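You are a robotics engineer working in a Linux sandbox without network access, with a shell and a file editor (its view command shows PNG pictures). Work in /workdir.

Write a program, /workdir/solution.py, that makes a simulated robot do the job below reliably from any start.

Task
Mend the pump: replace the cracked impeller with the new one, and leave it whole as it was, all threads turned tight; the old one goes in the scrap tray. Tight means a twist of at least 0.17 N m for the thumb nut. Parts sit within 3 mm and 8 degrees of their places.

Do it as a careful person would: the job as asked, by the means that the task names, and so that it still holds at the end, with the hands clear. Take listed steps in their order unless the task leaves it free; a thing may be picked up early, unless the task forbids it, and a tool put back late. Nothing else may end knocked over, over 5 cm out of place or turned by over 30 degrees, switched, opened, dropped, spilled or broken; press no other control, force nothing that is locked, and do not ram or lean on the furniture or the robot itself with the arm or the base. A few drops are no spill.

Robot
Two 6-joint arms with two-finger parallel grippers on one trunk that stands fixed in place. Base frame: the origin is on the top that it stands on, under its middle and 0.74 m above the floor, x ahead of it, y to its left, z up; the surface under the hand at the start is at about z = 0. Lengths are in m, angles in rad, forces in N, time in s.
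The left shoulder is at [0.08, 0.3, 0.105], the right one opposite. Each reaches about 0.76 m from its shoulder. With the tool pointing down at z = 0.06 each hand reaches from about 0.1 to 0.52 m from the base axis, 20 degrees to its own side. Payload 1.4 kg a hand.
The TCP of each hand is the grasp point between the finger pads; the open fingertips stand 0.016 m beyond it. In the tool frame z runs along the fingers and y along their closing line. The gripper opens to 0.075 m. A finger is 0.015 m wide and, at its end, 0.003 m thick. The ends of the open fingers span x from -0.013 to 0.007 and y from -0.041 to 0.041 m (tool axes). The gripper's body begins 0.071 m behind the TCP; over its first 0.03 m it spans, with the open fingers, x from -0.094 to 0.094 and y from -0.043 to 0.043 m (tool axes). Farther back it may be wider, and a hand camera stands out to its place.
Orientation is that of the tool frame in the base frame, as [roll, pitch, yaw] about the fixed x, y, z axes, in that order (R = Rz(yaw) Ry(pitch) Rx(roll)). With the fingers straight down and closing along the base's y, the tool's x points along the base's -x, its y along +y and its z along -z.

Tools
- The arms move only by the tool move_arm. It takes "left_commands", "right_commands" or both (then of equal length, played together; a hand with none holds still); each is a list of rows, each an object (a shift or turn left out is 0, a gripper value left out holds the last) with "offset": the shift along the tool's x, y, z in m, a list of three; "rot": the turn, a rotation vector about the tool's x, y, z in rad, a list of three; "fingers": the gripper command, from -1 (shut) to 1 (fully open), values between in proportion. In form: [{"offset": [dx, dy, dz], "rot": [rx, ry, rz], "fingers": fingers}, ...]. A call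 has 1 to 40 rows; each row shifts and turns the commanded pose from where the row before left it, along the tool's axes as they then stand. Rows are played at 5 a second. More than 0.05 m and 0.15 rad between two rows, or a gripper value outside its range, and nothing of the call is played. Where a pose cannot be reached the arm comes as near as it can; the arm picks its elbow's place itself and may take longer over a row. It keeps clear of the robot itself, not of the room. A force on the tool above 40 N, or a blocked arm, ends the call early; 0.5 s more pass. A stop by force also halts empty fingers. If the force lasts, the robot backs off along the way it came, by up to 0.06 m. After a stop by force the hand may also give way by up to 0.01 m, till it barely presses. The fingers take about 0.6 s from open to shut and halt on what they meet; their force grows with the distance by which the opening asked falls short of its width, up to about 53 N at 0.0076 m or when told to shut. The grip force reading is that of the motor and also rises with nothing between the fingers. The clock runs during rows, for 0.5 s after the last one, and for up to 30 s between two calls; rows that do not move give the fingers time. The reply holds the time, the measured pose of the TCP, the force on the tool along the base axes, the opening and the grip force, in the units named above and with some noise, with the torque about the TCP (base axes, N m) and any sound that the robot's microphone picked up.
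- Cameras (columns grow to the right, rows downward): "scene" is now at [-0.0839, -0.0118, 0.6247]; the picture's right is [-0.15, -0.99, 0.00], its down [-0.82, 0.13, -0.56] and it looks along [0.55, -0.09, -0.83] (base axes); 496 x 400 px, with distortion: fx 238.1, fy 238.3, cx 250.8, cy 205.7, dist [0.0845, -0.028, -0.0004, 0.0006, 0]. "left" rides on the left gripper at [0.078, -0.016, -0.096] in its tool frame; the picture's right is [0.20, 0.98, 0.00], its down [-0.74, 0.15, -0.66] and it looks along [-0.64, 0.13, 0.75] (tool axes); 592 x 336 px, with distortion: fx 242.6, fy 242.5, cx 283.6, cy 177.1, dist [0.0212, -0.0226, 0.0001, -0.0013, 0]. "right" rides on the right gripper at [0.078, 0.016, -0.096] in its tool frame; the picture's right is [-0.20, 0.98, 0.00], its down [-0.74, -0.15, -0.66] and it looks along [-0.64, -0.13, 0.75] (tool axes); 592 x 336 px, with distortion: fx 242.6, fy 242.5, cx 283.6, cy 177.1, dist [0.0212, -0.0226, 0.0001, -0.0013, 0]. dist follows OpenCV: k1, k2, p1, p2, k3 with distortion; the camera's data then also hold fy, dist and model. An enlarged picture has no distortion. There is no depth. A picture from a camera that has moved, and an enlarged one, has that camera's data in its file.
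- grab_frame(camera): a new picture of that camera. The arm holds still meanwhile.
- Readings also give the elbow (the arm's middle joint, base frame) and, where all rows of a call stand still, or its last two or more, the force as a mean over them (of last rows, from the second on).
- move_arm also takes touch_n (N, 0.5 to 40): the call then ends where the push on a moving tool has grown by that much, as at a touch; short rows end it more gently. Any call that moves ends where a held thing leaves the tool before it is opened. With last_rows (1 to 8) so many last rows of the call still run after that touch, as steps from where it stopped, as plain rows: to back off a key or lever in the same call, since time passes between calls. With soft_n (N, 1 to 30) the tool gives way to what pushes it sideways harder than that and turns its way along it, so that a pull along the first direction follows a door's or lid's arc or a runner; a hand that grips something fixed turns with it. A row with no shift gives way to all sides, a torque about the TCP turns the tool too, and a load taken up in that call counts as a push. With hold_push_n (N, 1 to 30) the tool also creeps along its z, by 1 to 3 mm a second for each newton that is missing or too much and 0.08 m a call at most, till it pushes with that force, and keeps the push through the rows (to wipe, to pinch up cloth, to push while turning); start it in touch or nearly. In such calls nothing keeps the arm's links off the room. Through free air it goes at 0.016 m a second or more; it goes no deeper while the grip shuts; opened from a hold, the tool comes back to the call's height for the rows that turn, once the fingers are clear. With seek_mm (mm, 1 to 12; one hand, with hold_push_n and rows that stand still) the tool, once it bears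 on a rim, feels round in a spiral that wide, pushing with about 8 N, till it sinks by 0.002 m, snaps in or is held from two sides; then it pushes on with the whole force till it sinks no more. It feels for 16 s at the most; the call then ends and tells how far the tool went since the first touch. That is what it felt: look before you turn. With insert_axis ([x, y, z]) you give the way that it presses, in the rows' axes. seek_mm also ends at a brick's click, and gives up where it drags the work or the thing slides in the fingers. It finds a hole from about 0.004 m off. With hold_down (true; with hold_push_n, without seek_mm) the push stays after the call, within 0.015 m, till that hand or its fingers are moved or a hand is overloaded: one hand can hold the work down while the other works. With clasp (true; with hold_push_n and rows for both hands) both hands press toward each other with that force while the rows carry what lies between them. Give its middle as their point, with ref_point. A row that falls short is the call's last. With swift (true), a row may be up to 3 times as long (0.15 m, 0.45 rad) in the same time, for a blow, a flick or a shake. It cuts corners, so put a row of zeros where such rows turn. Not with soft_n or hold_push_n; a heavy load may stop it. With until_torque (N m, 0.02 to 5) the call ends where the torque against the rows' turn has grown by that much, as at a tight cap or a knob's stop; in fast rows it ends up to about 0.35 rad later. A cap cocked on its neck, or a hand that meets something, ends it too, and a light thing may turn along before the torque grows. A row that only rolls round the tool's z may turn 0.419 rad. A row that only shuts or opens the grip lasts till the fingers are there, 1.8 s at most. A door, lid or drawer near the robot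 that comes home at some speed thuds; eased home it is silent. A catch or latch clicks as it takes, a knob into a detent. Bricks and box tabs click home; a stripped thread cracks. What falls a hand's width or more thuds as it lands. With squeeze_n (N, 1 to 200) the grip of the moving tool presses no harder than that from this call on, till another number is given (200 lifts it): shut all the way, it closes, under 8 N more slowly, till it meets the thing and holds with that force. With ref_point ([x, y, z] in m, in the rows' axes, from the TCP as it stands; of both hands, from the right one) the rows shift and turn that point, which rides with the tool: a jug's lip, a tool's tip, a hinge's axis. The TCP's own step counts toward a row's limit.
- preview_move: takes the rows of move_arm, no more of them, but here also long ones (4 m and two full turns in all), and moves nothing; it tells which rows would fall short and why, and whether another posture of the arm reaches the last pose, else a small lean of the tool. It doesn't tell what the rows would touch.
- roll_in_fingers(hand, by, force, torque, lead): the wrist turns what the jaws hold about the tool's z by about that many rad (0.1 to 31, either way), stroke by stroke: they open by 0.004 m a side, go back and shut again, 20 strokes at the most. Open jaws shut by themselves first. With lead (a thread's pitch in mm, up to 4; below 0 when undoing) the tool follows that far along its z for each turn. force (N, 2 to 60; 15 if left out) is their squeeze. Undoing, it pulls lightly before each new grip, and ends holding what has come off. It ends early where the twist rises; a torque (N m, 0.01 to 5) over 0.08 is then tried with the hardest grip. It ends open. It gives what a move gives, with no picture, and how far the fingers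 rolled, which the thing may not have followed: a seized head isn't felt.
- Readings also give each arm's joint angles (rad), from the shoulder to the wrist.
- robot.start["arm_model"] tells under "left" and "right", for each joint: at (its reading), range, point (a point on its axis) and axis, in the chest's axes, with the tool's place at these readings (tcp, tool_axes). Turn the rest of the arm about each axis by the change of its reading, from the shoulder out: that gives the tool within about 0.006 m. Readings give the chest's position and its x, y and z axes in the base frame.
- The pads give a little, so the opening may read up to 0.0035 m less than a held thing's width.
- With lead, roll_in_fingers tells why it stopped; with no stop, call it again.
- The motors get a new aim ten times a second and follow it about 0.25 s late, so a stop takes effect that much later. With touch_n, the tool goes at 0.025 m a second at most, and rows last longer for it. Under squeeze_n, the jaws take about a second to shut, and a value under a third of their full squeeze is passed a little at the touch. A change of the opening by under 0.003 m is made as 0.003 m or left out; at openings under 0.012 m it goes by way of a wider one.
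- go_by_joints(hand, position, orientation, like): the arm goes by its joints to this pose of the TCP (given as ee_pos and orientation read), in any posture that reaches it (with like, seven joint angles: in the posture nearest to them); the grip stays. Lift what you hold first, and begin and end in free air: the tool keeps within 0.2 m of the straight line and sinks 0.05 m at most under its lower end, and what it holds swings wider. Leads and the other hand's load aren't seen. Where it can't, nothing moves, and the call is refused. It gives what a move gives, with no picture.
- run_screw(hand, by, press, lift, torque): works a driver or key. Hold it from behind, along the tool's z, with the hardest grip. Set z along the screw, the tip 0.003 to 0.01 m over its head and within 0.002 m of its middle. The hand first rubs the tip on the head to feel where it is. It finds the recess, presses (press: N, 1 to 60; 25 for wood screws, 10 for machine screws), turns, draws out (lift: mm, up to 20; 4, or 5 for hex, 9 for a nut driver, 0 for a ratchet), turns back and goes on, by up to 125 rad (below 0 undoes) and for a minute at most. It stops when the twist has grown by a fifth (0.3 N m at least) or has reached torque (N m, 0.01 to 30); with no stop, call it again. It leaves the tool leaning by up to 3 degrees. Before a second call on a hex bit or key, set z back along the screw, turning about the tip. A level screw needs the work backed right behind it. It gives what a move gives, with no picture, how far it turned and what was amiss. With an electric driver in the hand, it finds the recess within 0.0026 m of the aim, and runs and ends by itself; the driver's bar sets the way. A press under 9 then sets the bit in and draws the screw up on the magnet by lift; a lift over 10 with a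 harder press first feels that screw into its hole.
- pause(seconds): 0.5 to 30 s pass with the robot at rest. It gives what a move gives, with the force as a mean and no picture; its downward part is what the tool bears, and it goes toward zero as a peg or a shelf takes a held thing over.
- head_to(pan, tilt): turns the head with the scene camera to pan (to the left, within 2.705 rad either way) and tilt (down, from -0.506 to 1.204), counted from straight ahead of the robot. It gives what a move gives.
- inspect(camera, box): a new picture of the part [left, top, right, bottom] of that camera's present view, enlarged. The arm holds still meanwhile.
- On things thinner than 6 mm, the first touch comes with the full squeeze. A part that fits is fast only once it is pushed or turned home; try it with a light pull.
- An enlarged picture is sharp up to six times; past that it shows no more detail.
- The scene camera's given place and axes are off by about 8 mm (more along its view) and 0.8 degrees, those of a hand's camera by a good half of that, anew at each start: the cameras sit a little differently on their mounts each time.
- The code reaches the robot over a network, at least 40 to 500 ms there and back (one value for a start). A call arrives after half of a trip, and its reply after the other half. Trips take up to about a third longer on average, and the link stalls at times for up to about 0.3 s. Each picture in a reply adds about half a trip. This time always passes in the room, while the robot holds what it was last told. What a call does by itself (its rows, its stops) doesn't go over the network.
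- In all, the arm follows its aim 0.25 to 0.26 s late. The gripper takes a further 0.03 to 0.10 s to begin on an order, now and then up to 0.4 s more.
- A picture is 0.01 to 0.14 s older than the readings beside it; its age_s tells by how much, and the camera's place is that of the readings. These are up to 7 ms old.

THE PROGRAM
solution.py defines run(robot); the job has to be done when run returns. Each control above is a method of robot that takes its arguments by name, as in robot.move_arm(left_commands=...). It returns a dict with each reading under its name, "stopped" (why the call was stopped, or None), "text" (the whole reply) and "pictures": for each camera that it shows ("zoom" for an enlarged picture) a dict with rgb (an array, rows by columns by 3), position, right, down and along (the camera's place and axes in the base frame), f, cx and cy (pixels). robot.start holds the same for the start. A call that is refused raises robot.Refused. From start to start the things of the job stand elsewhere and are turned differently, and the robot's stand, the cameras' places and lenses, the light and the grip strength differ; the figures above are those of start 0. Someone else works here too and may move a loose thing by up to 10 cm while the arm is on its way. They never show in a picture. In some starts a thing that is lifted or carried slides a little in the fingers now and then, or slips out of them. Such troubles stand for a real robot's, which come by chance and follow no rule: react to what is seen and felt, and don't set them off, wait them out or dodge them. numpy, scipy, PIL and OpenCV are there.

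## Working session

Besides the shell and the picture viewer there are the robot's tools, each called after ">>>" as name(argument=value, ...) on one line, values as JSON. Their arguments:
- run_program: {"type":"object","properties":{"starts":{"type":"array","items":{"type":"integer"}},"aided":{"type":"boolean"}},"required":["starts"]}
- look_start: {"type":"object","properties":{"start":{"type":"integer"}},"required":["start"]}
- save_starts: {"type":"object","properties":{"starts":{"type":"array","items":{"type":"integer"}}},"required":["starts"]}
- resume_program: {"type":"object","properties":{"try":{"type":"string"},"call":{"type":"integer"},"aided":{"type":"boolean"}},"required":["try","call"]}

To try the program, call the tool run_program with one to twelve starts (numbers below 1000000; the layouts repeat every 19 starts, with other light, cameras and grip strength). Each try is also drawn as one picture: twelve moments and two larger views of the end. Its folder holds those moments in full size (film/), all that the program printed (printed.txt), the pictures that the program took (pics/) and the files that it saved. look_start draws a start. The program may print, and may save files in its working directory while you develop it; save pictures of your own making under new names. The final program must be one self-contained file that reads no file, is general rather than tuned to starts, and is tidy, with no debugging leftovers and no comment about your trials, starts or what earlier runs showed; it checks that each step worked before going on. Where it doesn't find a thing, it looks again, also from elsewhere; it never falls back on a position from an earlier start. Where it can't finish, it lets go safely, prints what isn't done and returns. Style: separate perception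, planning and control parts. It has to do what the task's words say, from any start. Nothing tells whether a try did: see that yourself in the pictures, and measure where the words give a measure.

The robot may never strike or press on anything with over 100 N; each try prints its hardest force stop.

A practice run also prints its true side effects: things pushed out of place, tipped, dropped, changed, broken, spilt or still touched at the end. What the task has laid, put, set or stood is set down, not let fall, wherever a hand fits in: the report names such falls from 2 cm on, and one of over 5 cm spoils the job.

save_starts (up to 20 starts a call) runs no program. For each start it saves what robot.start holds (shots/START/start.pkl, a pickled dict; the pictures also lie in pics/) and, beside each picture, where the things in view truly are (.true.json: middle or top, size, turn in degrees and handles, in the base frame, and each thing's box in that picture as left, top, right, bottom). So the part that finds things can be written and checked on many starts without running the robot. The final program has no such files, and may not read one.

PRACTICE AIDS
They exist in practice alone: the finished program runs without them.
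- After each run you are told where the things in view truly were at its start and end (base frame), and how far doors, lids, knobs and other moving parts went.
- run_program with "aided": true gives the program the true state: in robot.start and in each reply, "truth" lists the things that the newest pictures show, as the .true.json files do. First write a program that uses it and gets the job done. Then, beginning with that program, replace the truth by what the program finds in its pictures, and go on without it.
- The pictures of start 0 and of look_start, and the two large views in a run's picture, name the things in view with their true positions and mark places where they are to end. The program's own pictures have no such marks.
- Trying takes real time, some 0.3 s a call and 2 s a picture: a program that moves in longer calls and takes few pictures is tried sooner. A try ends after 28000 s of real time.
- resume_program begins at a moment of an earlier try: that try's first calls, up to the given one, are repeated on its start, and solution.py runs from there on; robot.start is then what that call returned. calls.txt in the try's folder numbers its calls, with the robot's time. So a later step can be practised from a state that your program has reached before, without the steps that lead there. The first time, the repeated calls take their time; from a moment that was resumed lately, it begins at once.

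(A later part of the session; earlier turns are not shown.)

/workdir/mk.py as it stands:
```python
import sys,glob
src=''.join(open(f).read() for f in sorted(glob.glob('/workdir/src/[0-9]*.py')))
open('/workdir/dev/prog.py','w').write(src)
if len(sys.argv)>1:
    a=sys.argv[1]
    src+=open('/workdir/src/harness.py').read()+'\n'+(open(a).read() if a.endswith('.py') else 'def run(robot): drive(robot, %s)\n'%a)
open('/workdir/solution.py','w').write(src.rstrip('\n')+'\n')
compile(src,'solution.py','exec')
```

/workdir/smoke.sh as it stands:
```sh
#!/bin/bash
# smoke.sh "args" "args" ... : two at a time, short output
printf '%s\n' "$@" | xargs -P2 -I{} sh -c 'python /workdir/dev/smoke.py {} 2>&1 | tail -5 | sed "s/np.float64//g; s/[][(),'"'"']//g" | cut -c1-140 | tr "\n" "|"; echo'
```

```bash
cd /workdir && cat src/4_control.py
```

```text
# ======================================================================================
# Control: one soft arm with its gripper and camera
# ======================================================================================

STIFFNESS = np.array([80, 80, 80, 10, 10, 10.0])                   # N m per rad of lag
STICKING = np.array([0.008, 0.016, 0.013, 0.009, 0.010, 0.011])    # lag at which a joint breaks loose
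SLIDING = np.array([0.005, 0.010, 0.007, 0.005, 0.007, 0.007])     # lag while it slides
SCATTER = np.array([0.003, 0.0035, 0.004, 0.0035, 0.0025, 0.003])  # how far a small step strays
JOINT_SETS = [np.array(chosen) for chosen in itertools.product((False, True), repeat=6) if any(chosen)]
WIDEST = 0.075


class Arm:
    """Commands are kept as joint angles, so the lag behind them tells the load on each joint."""

    def __init__(self, robot, side):
        start = robot.start
        self.robot, self.side = robot, side
        self.motors = Chain(start["arm_model"][side], pose(start["chest position"], np.transpose(start["chest axes"])))
        self.chain = self.motors
        self.errors = np.zeros(9)
        self.doubt = np.diag(np.square([0.02] * 3 + [0.04] * 3 + [0.015, 0.015, 0.02]))
        self.read(start)
        self.home, self.command, self.sent, self.holds = self.pose, None, None, None
        self.lens = View(start["pictures"][side])
        self.mount = inverse(self.pose) @ self.lens.pose

    @property
    def pose(self):
        return self.chain.pose(self.q)

    def read(self, reply):
        def reading(name):
            return reply[f"{self.side}_{name}"]
        T = pose(reading("ee_pos"), Rotation.from_euler("xyz", reading("orientation")).as_matrix())
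        self.q = self.motors.solve(T, np.array(reading("joint angles"))[self.motors.joints], margin=-0.1)
        self.opening, self.twist = reading("opening"), reading("wrist_torque")[2]

    def resync(self):
        """Makes the command known by sending the arm to where it stands."""
        q = np.clip(self.q, self.motors.low + 0.005, self.motors.high - 0.005)
        T = self.motors.pose(q)
        try:
            self.read(self.robot.go_by_joints(hand=self.side, position=T[:3, 3].tolist(),
                                              orientation=Rotation.from_matrix(T[:3, :3]).as_euler("xyz").tolist()))
        except self.robot.Refused:
            pass
        self.command = self.sent = q

    def send(self, rows, **options):
        """Tells whether the robot has played all the rows."""
        for k in range(0, len(rows), 40):
            try:
                reply = self.robot.move_arm(**{f"{self.side}_commands": rows[k:k + 40]}, **options)
            except self.robot.Refused:
                return False
            self.read(reply)
            if reply["stopped"] or "out of reach" in reply["text"]:
                return False
        return True

    def play(self, steps, rest=1, **options):
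        """Plays joint commands and, given as plain numbers, openings of the fingers; tells whether to the end."""
        if self.command is None:
            self.resync()
        rows, swift = [], False
        sag = self.straining(self.chain, self.holds.weight if self.holds else 0)
        for step in steps:
            if np.isscalar(step):
                rows.append({"fingers": float(np.clip(2 * step / WIDEST - 1, -1, 1))})
                continue
            self.command, step = step, np.clip(step + sag, self.motors.low + 0.004, self.motors.high - 0.004)
            size = gap(self.motors.pose(self.sent), self.motors.pose(step))
            pieces = int(max(np.linalg.norm(size[:3]) / 0.12, np.linalg.norm(size[3:]) / 0.44)) + 1
            swift |= np.linalg.norm(size[:3]) > 0.048 or np.linalg.norm(size[3:]) > 0.145
            for q in np.linspace(self.sent, step, pieces + 1)[1:]:
                move = gap(np.eye(4), inverse(self.motors.pose(self.sent)) @ self.motors.pose(q))
                rows.append({"offset": move[:3].tolist(), "rot": move[3:].tolist()})
                self.sent = q
        played = self.send(rows + [{} for _ in range(rest)], swift=bool(swift), **options)
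        if not played:
            self.resync()
        if self.holds and self.opening < self.holds.least_width:
            part, self.holds = self.holds, None
            part.pose = levelled(self.pose @ part.grip)
            raise Lost(part, self, "slipped out of the fingers")
        return played

    def led(self, path, start=None):
        """Commands that run ahead of a joint path by as much as friction makes the joints trail."""
        way, commands = np.zeros(6), []
        for before, q in zip([self.q if start is None else start, *path], path):
            way = np.clip(way + (q - before) / 0.004, -1, 1)
            commands.append(q + way * SLIDING)
        return commands

    def straining(self, chain, force=0.0, twist=0.0):
        """The lag at which the joints exert an upward force and a twist about the vertical."""
        return chain.pose_and_jacobian(self.q)[1].T @ (0, 0, force, 0, 0, twist) / STIFFNESS

    def glide(self, *legs, opening=None):
        """Moves through legs of tool poses, with a short halt at each corner."""
        poses = [T for leg in legs for T in leg + leg[-1:]]
        return self.play([opening] * (opening is not None) + self.led(self.chain.follow(poses, self.q)), rest=0)

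    def move(self, goal, pace=0.008, opening=None):
        return self.glide(self.chain.sweep(self.pose, goal, pace, 0.2), opening=opening)

    def settle(self, chain, goal, tolerance, tries=10):
        """Nudges as few joints as it takes until the chain's end is within tolerance of the goal."""
        goal = chain.pose(chain.solve(goal, self.q))
        for attempt in range(tries + 1):
            T, J = chain.pose_and_jacobian(self.q)
            miss, J = gap(T, goal) / tolerance, J / np.array(tolerance)[:, None]
            if max(np.hypot(*miss[:2]), *np.abs(miss[2:])) < 1:
                return True
            if attempt == tries:
                return False
            options, leeway = [], ((chain.low + 0.015 - self.q).clip(None, 0), (chain.high - 0.015 - self.q).clip(0))
            for chosen in JOINT_SETS:
                step = np.zeros(6)
                step[chosen] = np.linalg.lstsq(J[:, chosen], miss, rcond=None)[0]
                step = np.clip(step, *leeway)
                options.append((np.square(miss - J @ step).sum() + 0.6 * np.square(J * SCATTER * chosen).sum(), step))
            step = min(options, key=lambda option: option[0])[1]
            kick = np.sign(step) * np.maximum(np.abs(step) + SLIDING, 1.1 * STICKING)
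            self.play([self.q + kick, self.q + step + np.sign(step) * SLIDING])

    def dip(self, chain, depth, force):
        """Lowers the chain's end by the shoulder alone, so that no other joint strays, and leans on it."""
        lever = chain.pose_and_jacobian(self.q)[1][2, SHOULDER]
        shoulder = np.eye(6)[SHOULDER]
        angle = -depth / lever - np.sign(lever) * SLIDING[SHOULDER] - force * lever / STIFFNESS[SHOULDER]
        self.play([self.q + shoulder * angle * share for share in np.linspace(0, 1, 6)])

    def slide(self, chain, goal, most_force, step=0.004):
        """Pushes or pulls the chain's end straight to the goal, harder while it is held back."""
        way, force = np.sign(goal[2, 3] - chain.pose(self.q)[2, 3]), 0.0
        for _ in range(40):
            left = way * (goal[2, 3] - chain.pose(self.q)[2, 3])
            if left < 0.001 or force > most_force:
                break
            aim = chain.solve(raised(goal, -way * max(left - step, 0)), self.q)
            command = self.led([aim])[0] + self.straining(chain, way * force)
            self.play(list(np.linspace(self.command, command, 3)[1:]))
            gain = left - way * (goal[2, 3] - chain.pose(self.q)[2, 3])
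            force = max(force + (3 if gain < 0.3 * min(step, left) else -1.5 if gain > 1.2 * step else 0), 0)
        self.relax()
        return left < 0.001

    def seek(self, force):
        """Feels round in a small spiral until the held part sinks in."""
        self.play([], rest=5, hold_push_n=force, seek_mm=4)
        self.resync()

    def relax(self):
        self.play([self.q], rest=0)

    def move_fingers(self, opening, **options):
        """The arm relaxes first, or it would spring when the grip changes."""
        if not self.play([self.q, opening], rest=0, **options):
            self.play([opening], rest=0, **options)

    def shut(self, squeeze):
        self.move_fingers(0.0, squeeze_n=squeeze)

    def let_go(self, opening):
        self.holds = None
        self.move_fingers(opening)

    # ---- the hand's camera

    def picture(self, points):
        """A picture from the hand, enlarged on the given points."""
        self.lens.pose = self.pose @ self.mount
        view = View(self.robot.inspect(camera=self.side, box=frame_around(self.lens, points))["pictures"]["zoom"])
        view.pose = self.lens.pose
        return view

    def look(self, points):
        """Such a picture with the fingers left out."""
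        return self.picture(points).covering([apply(self.pose, corners) for corners in finger_solids(self.opening)])

    def past_load(self, view):
        return view.covering(self.holds.solids(self.pose @ self.holds.grip), 0.002) if self.holds else view

    def find_camera(self):
        """Finds where the camera truly sits on the hand, from the outline of the open fingers."""
        view = self.picture(apply(self.pose, list(itertools.product((-0.03, 0.02), (-0.058, 0.058), (-0.01, 0.02)))))
        shape = finger_shape(self.opening, self.mount[:3, 3])
        fit = locate(view, shape, self.pose, span=0.012, depth=0.016, spread=(0.01,) * 3 + (0.007,) * 3)
        if fit.support > 0.5:
            self.mount = inverse(fit.pose) @ view.pose
        return fit.support > 0.5

    def uncertainty(self, T, sloppiness):
        """The covariance, in its own frame, of a fixed thing's pose as the hand sees it."""
        tool, J = self.chain.pose_and_jacobian(self.q)
        J = np.r_[J[:3] + np.cross(J[3:].T, T[:3, 3] - tool[:3, 3]).T, J[3:]]
        J = np.r_[T[:3, :3].T @ J[:3], T[:3, :3].T @ J[3:]]
        return sloppiness ** 2 * (J @ J.T + np.diag(np.square([0.05] * 3 + [0.3] * 3)))

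    def correct(self, true_pose):
        """Learns the joints' offsets and the foot's place from a sighting of the tool's true pose.

        A joint's range holds for its true angle as well as for its reading, so an offset narrows it."""
        def foot_shift():
            return placed(*self.errors[6:8], 0, self.errors[8])
        T, J = self.motors.corrected(foot_shift(), self.errors[:6]).pose_and_jacobian(self.q)
        H = np.c_[J, np.eye(6)[:, :2], np.r_[np.cross(UP, T[:3, 3]), UP]]
        noise = 0.005 ** 2 * J @ J.T + np.diag(np.square([0.0005] * 3 + [0.005] * 3))
        self.doubt[:6, :6] += 0.002 ** 2 * np.eye(6)
        gain = self.doubt @ H.T @ np.linalg.inv(H @ self.doubt @ H.T + noise)
        self.errors = self.errors + gain @ gap(T, true_pose)
        self.doubt = self.doubt - gain @ H @ self.doubt
        true_angles = self.motors.corrected(foot_shift(), 0).solve(true_pose, self.q + self.errors[:6], margin=-0.5)
        self.chain = self.motors.corrected(foot_shift(), true_angles - self.q)
        self.chain.low = self.motors.low - self.errors[:6].clip(None, 0)
        self.chain.high = self.motors.high - self.errors[:6].clip(0)


class Head:
    """The scene camera."""

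    def __init__(self, robot):
        self.robot, self.mount = robot, np.eye(4)
        self.lens = View(robot.start["pictures"]["scene"])

    def look(self, points):
        """A picture from the head, enlarged on the given points."""
        aimed = copy.copy(self.lens)
        aimed.pose = aimed.pose @ self.mount
        view = View(self.robot.inspect(camera="scene", box=frame_around(aimed, points))["pictures"]["zoom"])
        view.pose = view.pose @ self.mount
        return view

    def glances(self):
        """Whole pictures: first as the head stands, then turned to other parts of the table."""
        for aim in (None, (0.0, 1.0), (0.6, 1.0), (-0.6, 1.0), (0.0, 0.8)):
            if aim:
                self.robot.head_to(pan=aim[0], tilt=aim[1])
            self.lens = View(self.robot.grab_frame(camera="scene")["pictures"]["scene"])
            yield copy.copy(self.lens)

    def level(self, T):
        """Calibrates the camera on a thing seen at pose T that stands on the table; gives its pose after that."""
        camera = self.lens.pose @ self.mount
        tilt = levelled(T)[:3, :3] @ T[:3, :3].T
        fix = pose(camera[:3, 3] - tilt @ camera[:3, 3], tilt)
        fix = pose(-camera[:3, 2] * (fix @ T)[2, 3] / camera[2, 2]) @ fix
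        self.mount = inverse(self.lens.pose) @ fix @ camera
        return fix @ T


def frame_around(view, points):
    """The box of a camera's picture that holds the points."""
    pixels = view.project(points).reshape(-1, 2)
    low = np.clip(pixels.min(0), 0, view.size - 30)
    high = np.clip(pixels.max(0), low + 30, view.size)
    return [int(value) for value in (*low, *high)]
```

```bash
cd /workdir && cp -r src src_045 && grep -n "text" dev/smoke.py | head; python mk.py && time ./smoke.sh '0' '7 drop=cover inplace=1' '5 move=new miss=9' '3 drop=nut'
```

```text
Stopped: text. Not done: find the pump and the parts; take off thumb nut 1; take off thumb nut 2; take off thumb nut 3; take off the cover; |0 calls 3 0s clearance 0.0357 meet_pump survey carry_out lean 0 None|
Stopped: text. Not done: find the pump and the parts; take off thumb nut 1; take off thumb nut 2; take off thumb nut 3; take off the cover; |7 calls 3 0s clearance 0.0269 go_home clear_hands run lean 0 None|
Stopped: text. Not done: find the pump and the parts; take off thumb nut 1; take off thumb nut 2; take off thumb nut 3; take off the cover; |5 calls 3 0s clearance 0.0278 go_home clear_hands run lean 0 None|
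Stopped: text. Not done: find the pump and the parts; take off thumb nut 1; take off thumb nut 2; take off thumb nut 3; take off the cover; |3 calls 3 0s clearance 0.0346 go_home clear_hands run lean 0 None|
real	0m1.693s
user	0m2.915s
sys	0m0.276s
```

```bash
cd /workdir && cat src/3_planning.py
```

```text
# ======================================================================================
# Planning: kinematics, obstacles, grasps and routes
# ======================================================================================

SHOULDER, ELBOW, WRIST = 1, 2, slice(3, 5)  # among the joints
WRIST_RADIUS = 0.056  # how far its housings stand out from the wrist's joints
MOST_FOLD = 2.55      # of the elbow; beyond it the hand comes too near its own arm
MOST_ROLL = 2.0       # how far the tool may turn either way from pointing away from its arm's foot
ROLLS = np.linspace(-1.9, 1.9, 21)


def leaning(T):
    """Whether a tool pose is meant to lean, rather than to point straight down."""
    return lean(T) < np.pi - 0.15


class Chain:
    """The kinematics of one arm; barred are tool poses on the way to which it was held up."""

    def __init__(self, model, chest):
        self.joints = [i for i, axis in enumerate(model["axis"]) if np.linalg.norm(axis) > 0.5]
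        table = {key: np.array(model[key], float)[self.joints] for key in ("at", "point", "axis", "range")}
        self.rest, self.points, self.axes = table["at"], table["point"], unit(table["axis"])
        self.low, self.high = table["range"].T
        self.tip = pose(model["tcp"], Rotation.from_matrix(np.array(model["tool_axes"]).T).as_matrix())
        self.root, self.barred = chest, []

    def corrected(self, shift, offsets):
        """The same arm with its foot shifted and constant offsets on its joints."""
        chain = copy.copy(self)
        chain.root, chain.rest = shift @ self.root, self.rest - offsets
        return chain

    def carrying(self, grip):
        """The same arm ending in a part that sits at this pose in the tool's frame."""
        chain = copy.copy(self)
        chain.tip = self.tip @ grip
        return chain

    @property
    def foot(self):
        return apply(self.root, self.points[0])

    def links(self, q):
        """The pose of the chain's end, and each joint's axis and a point on it."""
        T, axes, points = self.root, [], []
        for axis, point, R in zip(self.axes, self.points, turn(self.axes * (q - self.rest)[:, None])):
            axes.append(T[:3, :3] @ axis)
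            points.append(apply(T, point))
            T = T @ pose(point - R @ point, R)
        return T @ self.tip, np.array(axes), np.array(points)

    def pose_and_jacobian(self, q):
        T, axes, points = self.links(q)
        return T, np.r_[np.cross(axes, T[:3, 3] - points).T, axes.T]

    def pose(self, q):
        return self.links(q)[0]

    def solve(self, goal, seed, margin=0.02):
        """Joint angles for a pose. At a joint's limit the place is kept and the tool leans."""
        weights = np.array([1, 1, 1, 0.02, 0.02, 0.02])
        low, high = self.low + margin, self.high - margin
        q = np.clip(seed, low, high)
        for _ in range(25):
            T, J = self.pose_and_jacobian(q)
            J, miss, free = J * weights[:, None], gap(T, goal) * weights, np.ones(6)
            for _ in range(2):
                A = J * free
                step = np.linalg.solve(A.T @ A + 1e-7 * np.eye(6), A.T @ miss)
                free = free * ~(((q <= low) & (step < 0)) | ((q >= high) & (step > 0)))
                if free.all():
                    break
            q = np.clip(q + step * min(1, 0.4 / (np.abs(step).max() + 1e-12)), low, high)
            if np.abs(step).max() < 1e-4:
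                break
        return q

    def follow(self, poses, seed):
        path = [seed]
        for T in poses:
            path.append(self.solve(T, path[-1]))
        return np.array(path[1:])

    def tool_at(self, position, roll):
        """The tool pointing down at a position, turned by roll from facing away from the foot."""
        return pointing_down(position, heading(position - self.foot) + roll)

    def roll_of(self, T):
        return wrap(tool_yaw(T) - heading(T[:3, 3] - self.foot))

    def upright(self, T):
        return self.tool_at(T[:3, 3], self.roll_of(T))

    def sweep(self, start, end, pace=0.04, turn_pace=0.35):
        """Tool poses along a straight line, roll and lean changing evenly; the last is the end itself."""
        first, last = (np.r_[T[:3, 3], self.roll_of(T), leaning(T) * gap(np.eye(4), inverse(self.upright(T)) @ T)[3:]]
                       for T in (start, end))
        length, angle = np.linalg.norm((last - first)[:3]), np.linalg.norm((last - first)[3:])
        between = np.linspace(first, last, int(np.ceil(max(length / pace, angle / turn_pace, 1e-3))) + 1)[1:-1]
        return [self.tool_at(at[:3], at[3]) @ turned(at[4:]) for at in between] + [end]


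class Block:
    """A box about a pose, its sides rounded out by a radius: a drum where the box has no width."""

    def __init__(self, T, half, radius=0.0):
        self.inward, self.half, self.radius = inverse(T), np.array(half), radius

    @classmethod
    def standing(cls, T, height, half=(0, 0), radius=0.0):
        return cls(T @ pose(height / 2 * UP), (*half, height / 2), radius)

    def distance(self, points):
        beyond = np.abs(apply(self.inward, points)) - self.half
        aside = np.linalg.norm(beyond[..., :2].clip(0), axis=-1) + beyond[..., :2].max(-1).clip(None, 0) - self.radius
        return np.hypot(aside.clip(0), beyond[..., 2].clip(0)) + np.maximum(aside, beyond[..., 2]).clip(None, 0)


def clearance(points, blocks):
    return min([block.distance(points).min() for block in blocks] + [1.0])


def hand_points(opening):
    """Points over the fingers, the gripper's body and its camera, in the tool's frame."""
    points = []
    for z in np.linspace(0.016, -0.068, 8):
        depth = 0.016 - z
        thickness = 0.0024 + 0.18 * depth + 0.2 * max(depth - 0.028, 0)
        across = np.linspace(0.007, finger_flank(z), 3)
        points += [(x, side * (opening / 2 + y), z) for x in across for side in (1, -1) for y in (0, thickness)]
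    points += [(x, side * (opening / 2 + y), -0.046) for x in (-0.066, -0.03) for side in (1, -1) for y in (0, 0.024)]
    points += itertools.product(np.linspace(-0.1, 0.102, 12), np.linspace(-0.048, 0.048, 6), (-0.065,))
    points += itertools.product(np.linspace(-0.094, 0.105, 11), np.linspace(-0.043, 0.043, 5), (-0.085, -0.11))
    points += itertools.product((-0.094, 0.0), (-0.05, 0.05), (-0.15, -0.2))
    return np.array(points)


def try_reach(chain, T):
    """How far the tool must depart from a pose to get there, in rad (a missed place counts heavily), and
    where the wrist's joints then are. The seed is the arm's usual posture, swung and rolled toward the pose."""
    swing, roll = heading(T[:3, 3] - chain.foot), chain.roll_of(T)
    seed = np.array([swing * np.sign(chain.axes[0, 2]), 0.44, 1.3, 1.4, 1.565, roll * np.sign(chain.axes[5, 2])])
    q = chain.solve(T, seed, margin=0.04)
    reached, _, joints = chain.links(q)
    miss = gap(reached, T)
    return np.linalg.norm(miss[3:]) + 50 * np.linalg.norm(miss[:3]) + max(q[ELBOW] - MOST_FOLD, 0), joints[WRIST]


def alike(A, B):
    """Whether two tool poses are much the same."""
    shift, angle = np.linalg.norm(gap(A, B).reshape(2, 3), axis=1)
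    return shift < 0.06 and angle < 0.35


def grasp_cost(chain, T, rise, points, blocks):
    """How bad it is to work at a tool pose and draw back from it: out of reach, or close to things."""
    poses = [T, backed(T, rise)]
    misses, wrists = zip(*(try_reach(chain, each) for each in poses))
    room = min(clearance(np.vstack([apply(each, points) for each in poses]), blocks),
               clearance(np.vstack(wrists), blocks) - WRIST_RADIUS)
    cramped = 200 * max(0.02 - room, 0) ** 2 / 0.02 + 1000 * max(0.004 - room, 0) + 50 * (room < -0.006)
    unreached = 100 * misses[0] + 30 * misses[1] + 20 * sum(alike(T, before) for before in chain.barred)
    return unreached + cramped + 10 * (abs(chain.roll_of(T)) > MOST_ROLL + 0.01)


def best_pose(chain, choices, rise, points, blocks, extra=lambda T: 0.0):
    """The best among some tool poses, and its cost."""
    costs = [grasp_cost(chain, T, rise, points, blocks) + extra(T) + 0.05 * abs(chain.roll_of(T)) for T in choices]
    return choices[np.argmin(costs)], min(costs)


def best_grasp(chain, position, rise, points, blocks):
    """The best tool pose pointing down at a position, and its cost."""
    return best_pose(chain, [chain.tool_at(position, roll) for roll in ROLLS], rise, points, blocks)


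def grasps(chain, part):
    """Tool poses that have the fingers on both sides of a part's waist, however it lies."""
    waist, length = apply(part.pose, part.waist * UP), part.hold_at - part.waist
    yaws, leans = heading(waist - chain.foot) + ROLLS, np.linspace(-part.most_lean, part.most_lean, 7)
    if tipped(part.pose):
        yaws, length = np.r_[yaws, heading(part.pose[:3, 2]) + np.array([0, np.pi])], min(length, 0.0105)
    return [backed(pointing_down(waist, yaw) @ turned([0, angle, 0]), length) for yaw in yaws for angle in leans]


def awkwardness(T, part, blocks):
    """The cost of a grasp that leans, has to lean to stand the part up, is crosswise or cannot see the part."""
    axis, eye = part.pose[:3, 2] @ T[:3, :3], apply(backed(T, 0.02), (0.078, 0, -0.096))
    hidden = clearance(np.linspace(eye, apply(part.pose, part.waist * UP), 30)[:-3], blocks) < 0.005
    angles = np.pi - lean(T), np.pi - lean(inverse(T) @ part.pose)
    crosswise = 10 * abs(axis[1]) + 20 * (abs(axis[1]) > 0.2)
    return 1.5 * np.square(angles).sum() + (crosswise if tipped(part.pose) else 3 * leaning(T)) + 2 * hidden


def reluctance(T, side, failures):
    """The cost of a grasp for being like failed ones: by the same arm, turned alike or closing along the same line."""
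    own = [before for failed_side, before in failures if failed_side == side]
    turned_alike = sum(alike(T, before) for before in own)
    same_line = sum(abs(T[:3, 1] @ before[:3, 1]) > 0.9 for _, before in failures)
    return 2 * min(len(own), 8) + 6 * min(turned_alike, 3) + 12 * np.clip(same_line - 1, 0, 2)


def righting(part):
    """The lean of the tool that brings the held part upright, or as near to it as may be."""
    angle = 0 if part.scrap else min(np.pi - lean(part.grip), part.most_lean)
    return turned(unit(np.cross(UP, part.grip[:3, 2])) * angle)


def stroke_range(chain, position, rise, points, blocks):
    """The widest span of roll to turn through at a position; at its ends the tool can rise upright."""
    rolls = np.linspace(-MOST_ROLL, MOST_ROLL, 29)
    poses = [chain.tool_at(position, roll) for roll in rolls]
    passable = [try_reach(chain, T)[0] < 0.13 and clearance(apply(T, points), blocks) > 0.008 for T in poses]
    spans = [[rolls[k] for k in span if try_reach(chain, raised(poses[k], rise))[0] < 0.02]
             for good, span in itertools.groupby(range(len(rolls)), passable.__getitem__) if good]
    return max([(span[0], span[-1]) for span in spans if span] + [(0, 0)], key=lambda ends: ends[1] - ends[0])


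def route(chain, q, goal, points, blocks, margin=0.014):
    """Legs of tool poses that rise, cross over the blocks as low as is safe, and come down on the goal."""
    start = chain.pose(q)
    lowest = max(start[2, 3], goal[2, 3])
    best = None
    for height, bow in itertools.product(lowest + np.arange(0, 0.16, 0.008), (0, 0.05, 0.1)):
        first, last = (raised(T if leaning(T) else chain.upright(T), height - T[2, 3]) for T in (start, goal))
        middle = (first[:3, 3] + last[:3, 3]) / 2 - (bow, 0, 0)
        middle = chain.tool_at(middle, (chain.roll_of(first) + chain.roll_of(last)) / 2)
        corners = [first, middle, last] if bow else [first, last]
        fine = [T for A, B in zip(corners, corners[1:]) for T in chain.sweep(A, B, 0.01, 0.12)]
        room = clearance(np.array([apply(T, points) for T in [first] + fine]), blocks)
        merit = min(room, margin) - 0.02 * bow - 0.03 * (height - lowest)
        if best is None or merit > best[0]:
            best = merit, corners
        if room >= margin and not bow:
            break
    between = [T for T in best[1] if all(np.linalg.norm(gap(T, end)[:3]) > 0.003 for end in (start, goal))]
    corners = [start] + between + [goal]
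    return [chain.sweep(A, B, 0.03, 0.3) for A, B in zip(corners, corners[1:])]
```

```bash
cd /workdir && grep -n "stopped" dev/smoke.py; cat src/harness.py | sed -n 1,123p | cut -c1-200
```

```text
17:        r={'stopped':None}

# ---------------------------------------------------------------- development harness
import pickle, traceback, time, sys
np.set_printoptions(precision=4, suppress=True, linewidth=200)
PICS = []; SEEN = set(); DROP = {}
def log(*a):
    with open('log.txt', 'a') as f: _print(*a, file=f)
_print = print
def print(*a): log('PRINT', *a); _print(*a)
def mm(v): return '[' + ' '.join('%.1f' % (1000 * x) for x in v) + ']'
def dg(v): return '[' + ' '.join('%.1f' % np.degrees(x) for x in v) + ']'
class Counted:
    def __init__(s, robot, n=0): s.robot, s.n, s.start, s.Refused, s.last = robot, n, robot.start, robot.Refused, robot.start
    def __getattr__(s, k):
        if k.startswith('__'): raise AttributeError(k)
        def f(**kw):
            s.n += 1
            drop = k == 'move_arm' and DROP.pop('now', None)
            if drop:
                key = [x for x in kw if x.endswith('_commands')][0]; rows = [dict(x) for x in kw[key]]
                i = int(drop[0] * len(rows)); log('   EMULATED DROP row', i, 'of', len(rows))
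                rows = (rows + [{}] * 4)[:i + 5]; rows = [dict(x) for x in rows] + [{}, {}]
                rows[i]['fingers'] = 2 * (drop[1] + 0.008) / 0.075 - 1; rows[i + 3]['fingers'] = -1.0; kw[key] = rows
            r = getattr(s.robot, k)(**kw)
            if drop: r['stopped'] = 'emulated'
            if 'time_s' in r and 'left_ee_pos' in r: s.last = r
            if r.get('truth'):
                s.truth = r['truth']
                for t in s.truth:
                    if 'centre' not in t or t['name'] == 'scrap': continue
                    key = (t['name'], tuple(t['centre']), t['yaw'], t.get('tilt'))
                    if key not in SEEN: SEEN.add(key); log('      T', *key)
            extra = [l for l in r['text'].split('\n') if not l.startswith(('left_', 'right_', 'chest', 'head', 'time_s', 'left joints', 'right joints')) and 'so far' not in l]
            if k in ('move_arm', 'go_by_joints') and (r.get('stopped') or extra): log('!!', s.n, k, r.get('stopped'), *extra)
            return r
        return f
def caller(depth=2):
    names = []; f = sys._getframe(depth)
    while f and len(names) < 3:
        if f.f_code.co_name not in ('wrapper', 'glide', '<listcomp>', 'run', '<lambda>', 'drive', 'measure', 'carry_out', '<genexpr>'): names.append(f.f_code.co_name)
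        f = f.f_back
    return '<'.join(names)
_play = Arm.play
def play(s, *a, **k):
    try: return _play(s, *a, **k)
    finally:
        T = s.pose; r = s.robot.last; P = T @ s.holds.grip if s.holds else None
        log(s.robot.n, '%.0f' % r['time_s'], s.side[0], caller(), mm(T[:3, 3]), dg(T[:2, 2]), 'roll %.2f' % s.chain.roll_of(T), 'lag', ((s.sent - s.q) * 1000).round().astype(int),
            'f', r[s.side + '_wrist_force'], 'mz', r[s.side + '_wrist_torque'][2], 'w', s.opening, *(['part', mm(P[:3, 3])] if s.holds else []))
Arm.play = play
_locate = locate
def locate(view, shape, guess, *a, **k):
    t = time.time(); fit = _locate(view, shape, guess, *a, **k); d = gap(guess, fit.pose)
    log('   fit', len(PICS), caller(), '%.2f' % fit.support, fit.count, 'at', mm(fit.pose[:3, 3]), 'by', mm(d[:3]), dg(d[3:]), '%.1fs' % (time.time() - t))
    v = copy.copy(view); v.channels = None; v.rgb = cv2.imencode('.png', view.rgb)[1]; v.covered = cv2.imencode('.png', view.covered)[1]
    PICS.append(dict(loose=1, view=v.__dict__, edges=shape.edges.tobytes(), posts=shape.posts, solids=shape.solids, guess=guess, a=a, k=k, fit=fit.pose, support=fit.support, count=fit.count, tag=calle
    return fit
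_correct = Arm.correct
def correct(s, T):
    d = gap(s.pose, T); _correct(s, T)
    log('   corrected', mm(d[:3]), dg(d[3:]), 'bias', dg(s.errors[:6]), mm(s.errors[6:8]), dg(s.errors[8:]))
Arm.correct = correct
_travel = Handling.travel
def travel(s, arm, *a, **k):
    if arm.holds:
        key = (arm.holds.name, 'in' if 'mate' in caller() else 'out')
        if key in DROP:
            s.go_home(s.other(arm)); DROP['now'] = DROP.pop(key), arm.holds.width
    return _travel(s, arm, *a, **k)
Handling.travel = travel
def posed(T): return '%s lean %.0f to %.0f' % (mm(T[:3, 3]), np.degrees(lean(T)), np.degrees(heading(T[:3, 2])))
_spot = Bench.spot
def spot(s, camera, thing, area):
    k = len(PICS); ok = _spot(s, camera, thing, area)
    top = max(range(k, len(PICS)), key=lambda i: PICS[i]['support'] * (PICS[i]['count'] > 30), default=None)
    log('FOUND' if ok else '   missed', getattr(camera, 'side', 'head'), top, top is not None and '%.2f' % PICS[top]['support'], posed(thing.pose) if ok else '')
    return ok
Bench.spot = spot
_regard = Bench.regard
def regard(s, arm, thing, *a, **k):
    n = len(PICS); ok = _regard(s, arm, thing, *a, **k)
    log('SEEN', arm.side[0], ok, n, '%.2f' % PICS[-1]['support'] if len(PICS) > n else 'hidden', posed(thing.pose))
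    return ok
Bench.regard = regard
_close = Handling.close_on
def close_on(s, arm, part, *a):
    ok = _close(s, arm, part, *a)
    if not part.fitted: log('GRASP', arm.side[0], ok, arm.opening, posed(arm.pose))
    return ok
Handling.close_on = close_on
def plan_drops(robot, names, ways, seed=0, chance=1.0):
    rng = np.random.default_rng(int(abs(robot.start['left_ee_pos'][2]) * 1e4 + robot.start['pictures']['scene']['f'] * 10) + seed)
    for n in names:
        for w in ways:
            f, c = rng.random(2)
            if c < chance: DROP[n, w] = 0.05 + 0.8 * f
NUTS = ['thumb nut %d' % k for k in (1, 2, 3)]
CLASSES = {c.__name__: c for c in (Job, Arm, Head, Nut, Cover, Tray, Impeller, OldImpeller, NewImpeller, Chain, Block, Shape, View)}
class Saver(pickle.Pickler):
    def persistent_id(s, o):
        if isinstance(o, Counted): return 'robot'
        if isinstance(o, type) and o.__name__ in CLASSES: return o.__name__
class Loader(pickle.Unpickler):
    def persistent_load(s, k): return s.robot if k == 'robot' else CLASSES[k]
def checkpoint(job, k):
    Saver(open('ck_%s.pkl' % k, 'wb')).dump((job, job.head.robot.n, None))
    log('CHECKPOINT', k, 'call', job.head.robot.n)
def restore(robot, path):
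    l = Loader(open('/workdir/runs/' + path, 'rb')); l.robot = Counted(robot)
    job, l.robot.n, _ = l.load(); job.__dict__.setdefault('uneven', [])
    for a in job.arms: a.chain.barred = a.motors.__dict__.setdefault('barred', [])
    return job
def drive(robot, ck=None, first=0, last=99, then=None):
    k = None
    job = restore(robot, ck) if ck else Job(Counted(robot))
    try:
        for k, (name, step, *args) in list(enumerate(job.steps()))[first:last + 1]:
            log('=== STEP', k, name); job.carry_out(step, *args); checkpoint(job, k)
        if then: then(job)
    except Exception:
        log(traceback.format_exc()); _print('step', k, traceback.format_exc()[-250:])
    finally:
        pickle.dump(PICS, open('fits.pkl', 'wb'))
```

```bash
cd /workdir && for r in runs/037_* runs/038_* runs/043_* runs/044_*; do echo -n "$(basename $r):$(grep -c 'out of reach' $r/log.txt) "; done; echo; grep -h 'out of reach' runs/03[78]_*/log.txt runs/04[34]_*/log.txt | cut -c1-300 | head -12
```

```text
037_start120:0 037_start121:4 037_start122:0 037_start123:0 037_start124:0 037_start125:0 037_start126:0 037_start127:0 037_start128:0 037_start129:0 037_start130:0 037_start131:0 038_start132:0 038_start133:0 038_start134:0 038_start135:0 038_start136:0 038_start137:0 038_start138:0 038_start139:0 038_start140:0 038_start141:0 038_start142:0 038_start143:0 043_start129:0 043_start139:0 043_start143:0 043_start144:0 043_start145:0 043_start146:0 043_start147:0 043_start148:0 044_start129:0 044_start139:0 044_start144:3 044_start148:73 044_start149:1 044_start150:1 
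!! 191 move_arm None right hand out of reach, approached as far as the arm can: row 12 (row 12: the arm would meet the robot's body; short by 0.009 m and 0.07 rad)
!! 194 move_arm None right hand out of reach, approached as far as the arm can: row 9 (row 9: the arm would meet the robot's body; short by 0.004 m and 0.07 rad)
!! 201 move_arm None right hand out of reach, approached as far as the arm can: row 3 (row 3: the arm would meet the robot's body; short by 0.004 m and 0.017 rad)
!! 208 move_arm None right hand out of reach, approached as far as the arm can: row 18 (row 18: the arm would meet the robot's body; short by 0.016 m and 0.209 rad)
!! 547 move_arm None left hand out of reach, approached as far as the arm can: row 8 (row 8: the arm would meet the robot's body; short by 0.009 m and 0.017 rad)
!! 548 move_arm None left hand out of reach, approached as far as the arm can: row 1 (row 1: the arm would meet the robot's body; short by 0.009 m and 0.017 rad)
!! 549 move_arm None left hand out of reach, approached as far as the arm can: row 1 (row 1: the arm would meet the robot's body; short by 0.01 m and 0.017 rad)
!! 436 move_arm None right hand out of reach, approached as far as the arm can: row 6 (row 6: the arm would meet the other arm; short by 0.004 m and 0.192 rad)
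!! 439 move_arm None right hand out of reach, approached as far as the arm can: row 2 (row 2: the arm would meet the other arm; short by 0.005 m and 0.175 rad)
!! 441 move_arm None right hand out of reach, approached as far as the arm can: row 2 (row 2: joint 4 at its end (1 is at the shoulder); short by 0.009 m and 0.052 rad)
!! 446 move_arm None right hand out of reach, approached as far as the arm can: row 2 (row 2: joint 4 at its end (1 is at the shoulder); short by 0.019 m and 0.14 rad)
!! 447 move_arm None right hand out of reach, approached as far as the arm can: row 1 (row 1: joint 4 at its end (1 is at the shoulder); short by 0.061 m and 0.384 rad)
```

```bash
cd /workdir && sed -i "s/r={'stopped':None}/r={'stopped':None,'text':''}/" dev/smoke.py && time ./smoke.sh '0' '7 drop=cover inplace=1' '5 move=new miss=9' '3 drop=nut'; grep -n -B1 -A1 'out of reach' runs/037_start121/log.txt | cut -c1-190
```

```text
The pump is mended.|0 calls 363 39s clearance 0.0138 approach pick_up fetch lean 1.0 play glide move hover|
the cover slipped out of the fingers; trying again|The pump is mended.|7 calls 377 41s clearance 0.0139 approach pick_up fetch lean 1.2 play glide move hover|
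the new impeller is no longer where it stood; trying again|The pump is mended.|5 calls 373 45s clearance 0.0138 approach pick_up fetch lean 1.2 play glide move hover|
the thumb nut 1 slipped out of the fingers; trying again|The pump is mended.|3 calls 359 48s clearance 0.0049 approach pick_up fetch lean 1.3 play glide move hover|
322-FOUND head 67 0.75 [159.9 -188.0 16.0] lean 180 to -156
323:!! 191 move_arm None right hand out of reach, approached as far as the arm can: row 12 (row 12: the arm would meet the robot's body; short by 0.009 m and 0.07 rad)
324-191 406 r travel<travel<approach [129.5 -177.9 52.7] [30.4 -9.9] roll -1.35 lag [ 74  62  31  -8  62 106] f [1.4, -1.4, 1.1] mz 0.06 w 0.0429
--
331-SEEN r True 69 0.27 [157.8 -187.1 16.7] lean 180 to -110
332:!! 194 move_arm None right hand out of reach, approached as far as the arm can: row 9 (row 9: the arm would meet the robot's body; short by 0.004 m and 0.07 rad)
333-194 413 r travel<travel<approach [142.0 -180.6 30.4] [30.3 -9.2] roll -1.26 lag [ 84  58  20  20  74 109] f [1.1, 0.4, 0.6] mz 0.01 w 0.0429
--
345-200 423 r settle<grip<pick_up [144.5 -183.5 25.6] [30.2 -9.3] roll -1.23 lag [ 94  61   0  28  80 124] f [0.2, -0.3, -0.9] mz 0.03 w 0.0429
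346:!! 201 move_arm None right hand out of reach, approached as far as the arm can: row 3 (row 3: the arm would meet the robot's body; short by 0.004 m and 0.017 rad)
347-201 425 r move<grip<pick_up [148.2 -182.7 20.2] [29.3 -8.8] roll -1.21 lag [ 91  65  31  -9 102 116] f [-0.6, 0.2, 0.2] mz -0.01 w 0.0429
--
352-206 432 r move<release<grip [145.4 -181.4 49.9] [-5.7 2.1] roll -1.23 lag [ 72 -54  34 -34  79  79] f [-0.7, 0.6, -0.8] mz 0.01 w 0.0429
353:!! 208 move_arm None right hand out of reach, approached as far as the arm can: row 18 (row 18: the arm would meet the robot's body; short by 0.016 m and 0.209 rad)
354-208 440 r travel<travel<approach [128.7 -175.2 61.2] [22.9 -10.1] roll 1.69 lag [112 236  29 -58 126 181] f [0.8, -0.3, 0.6] mz 0.0 w 0.0429
real	1m30.061s
user	2m53.555s
sys	0m0.869s
```

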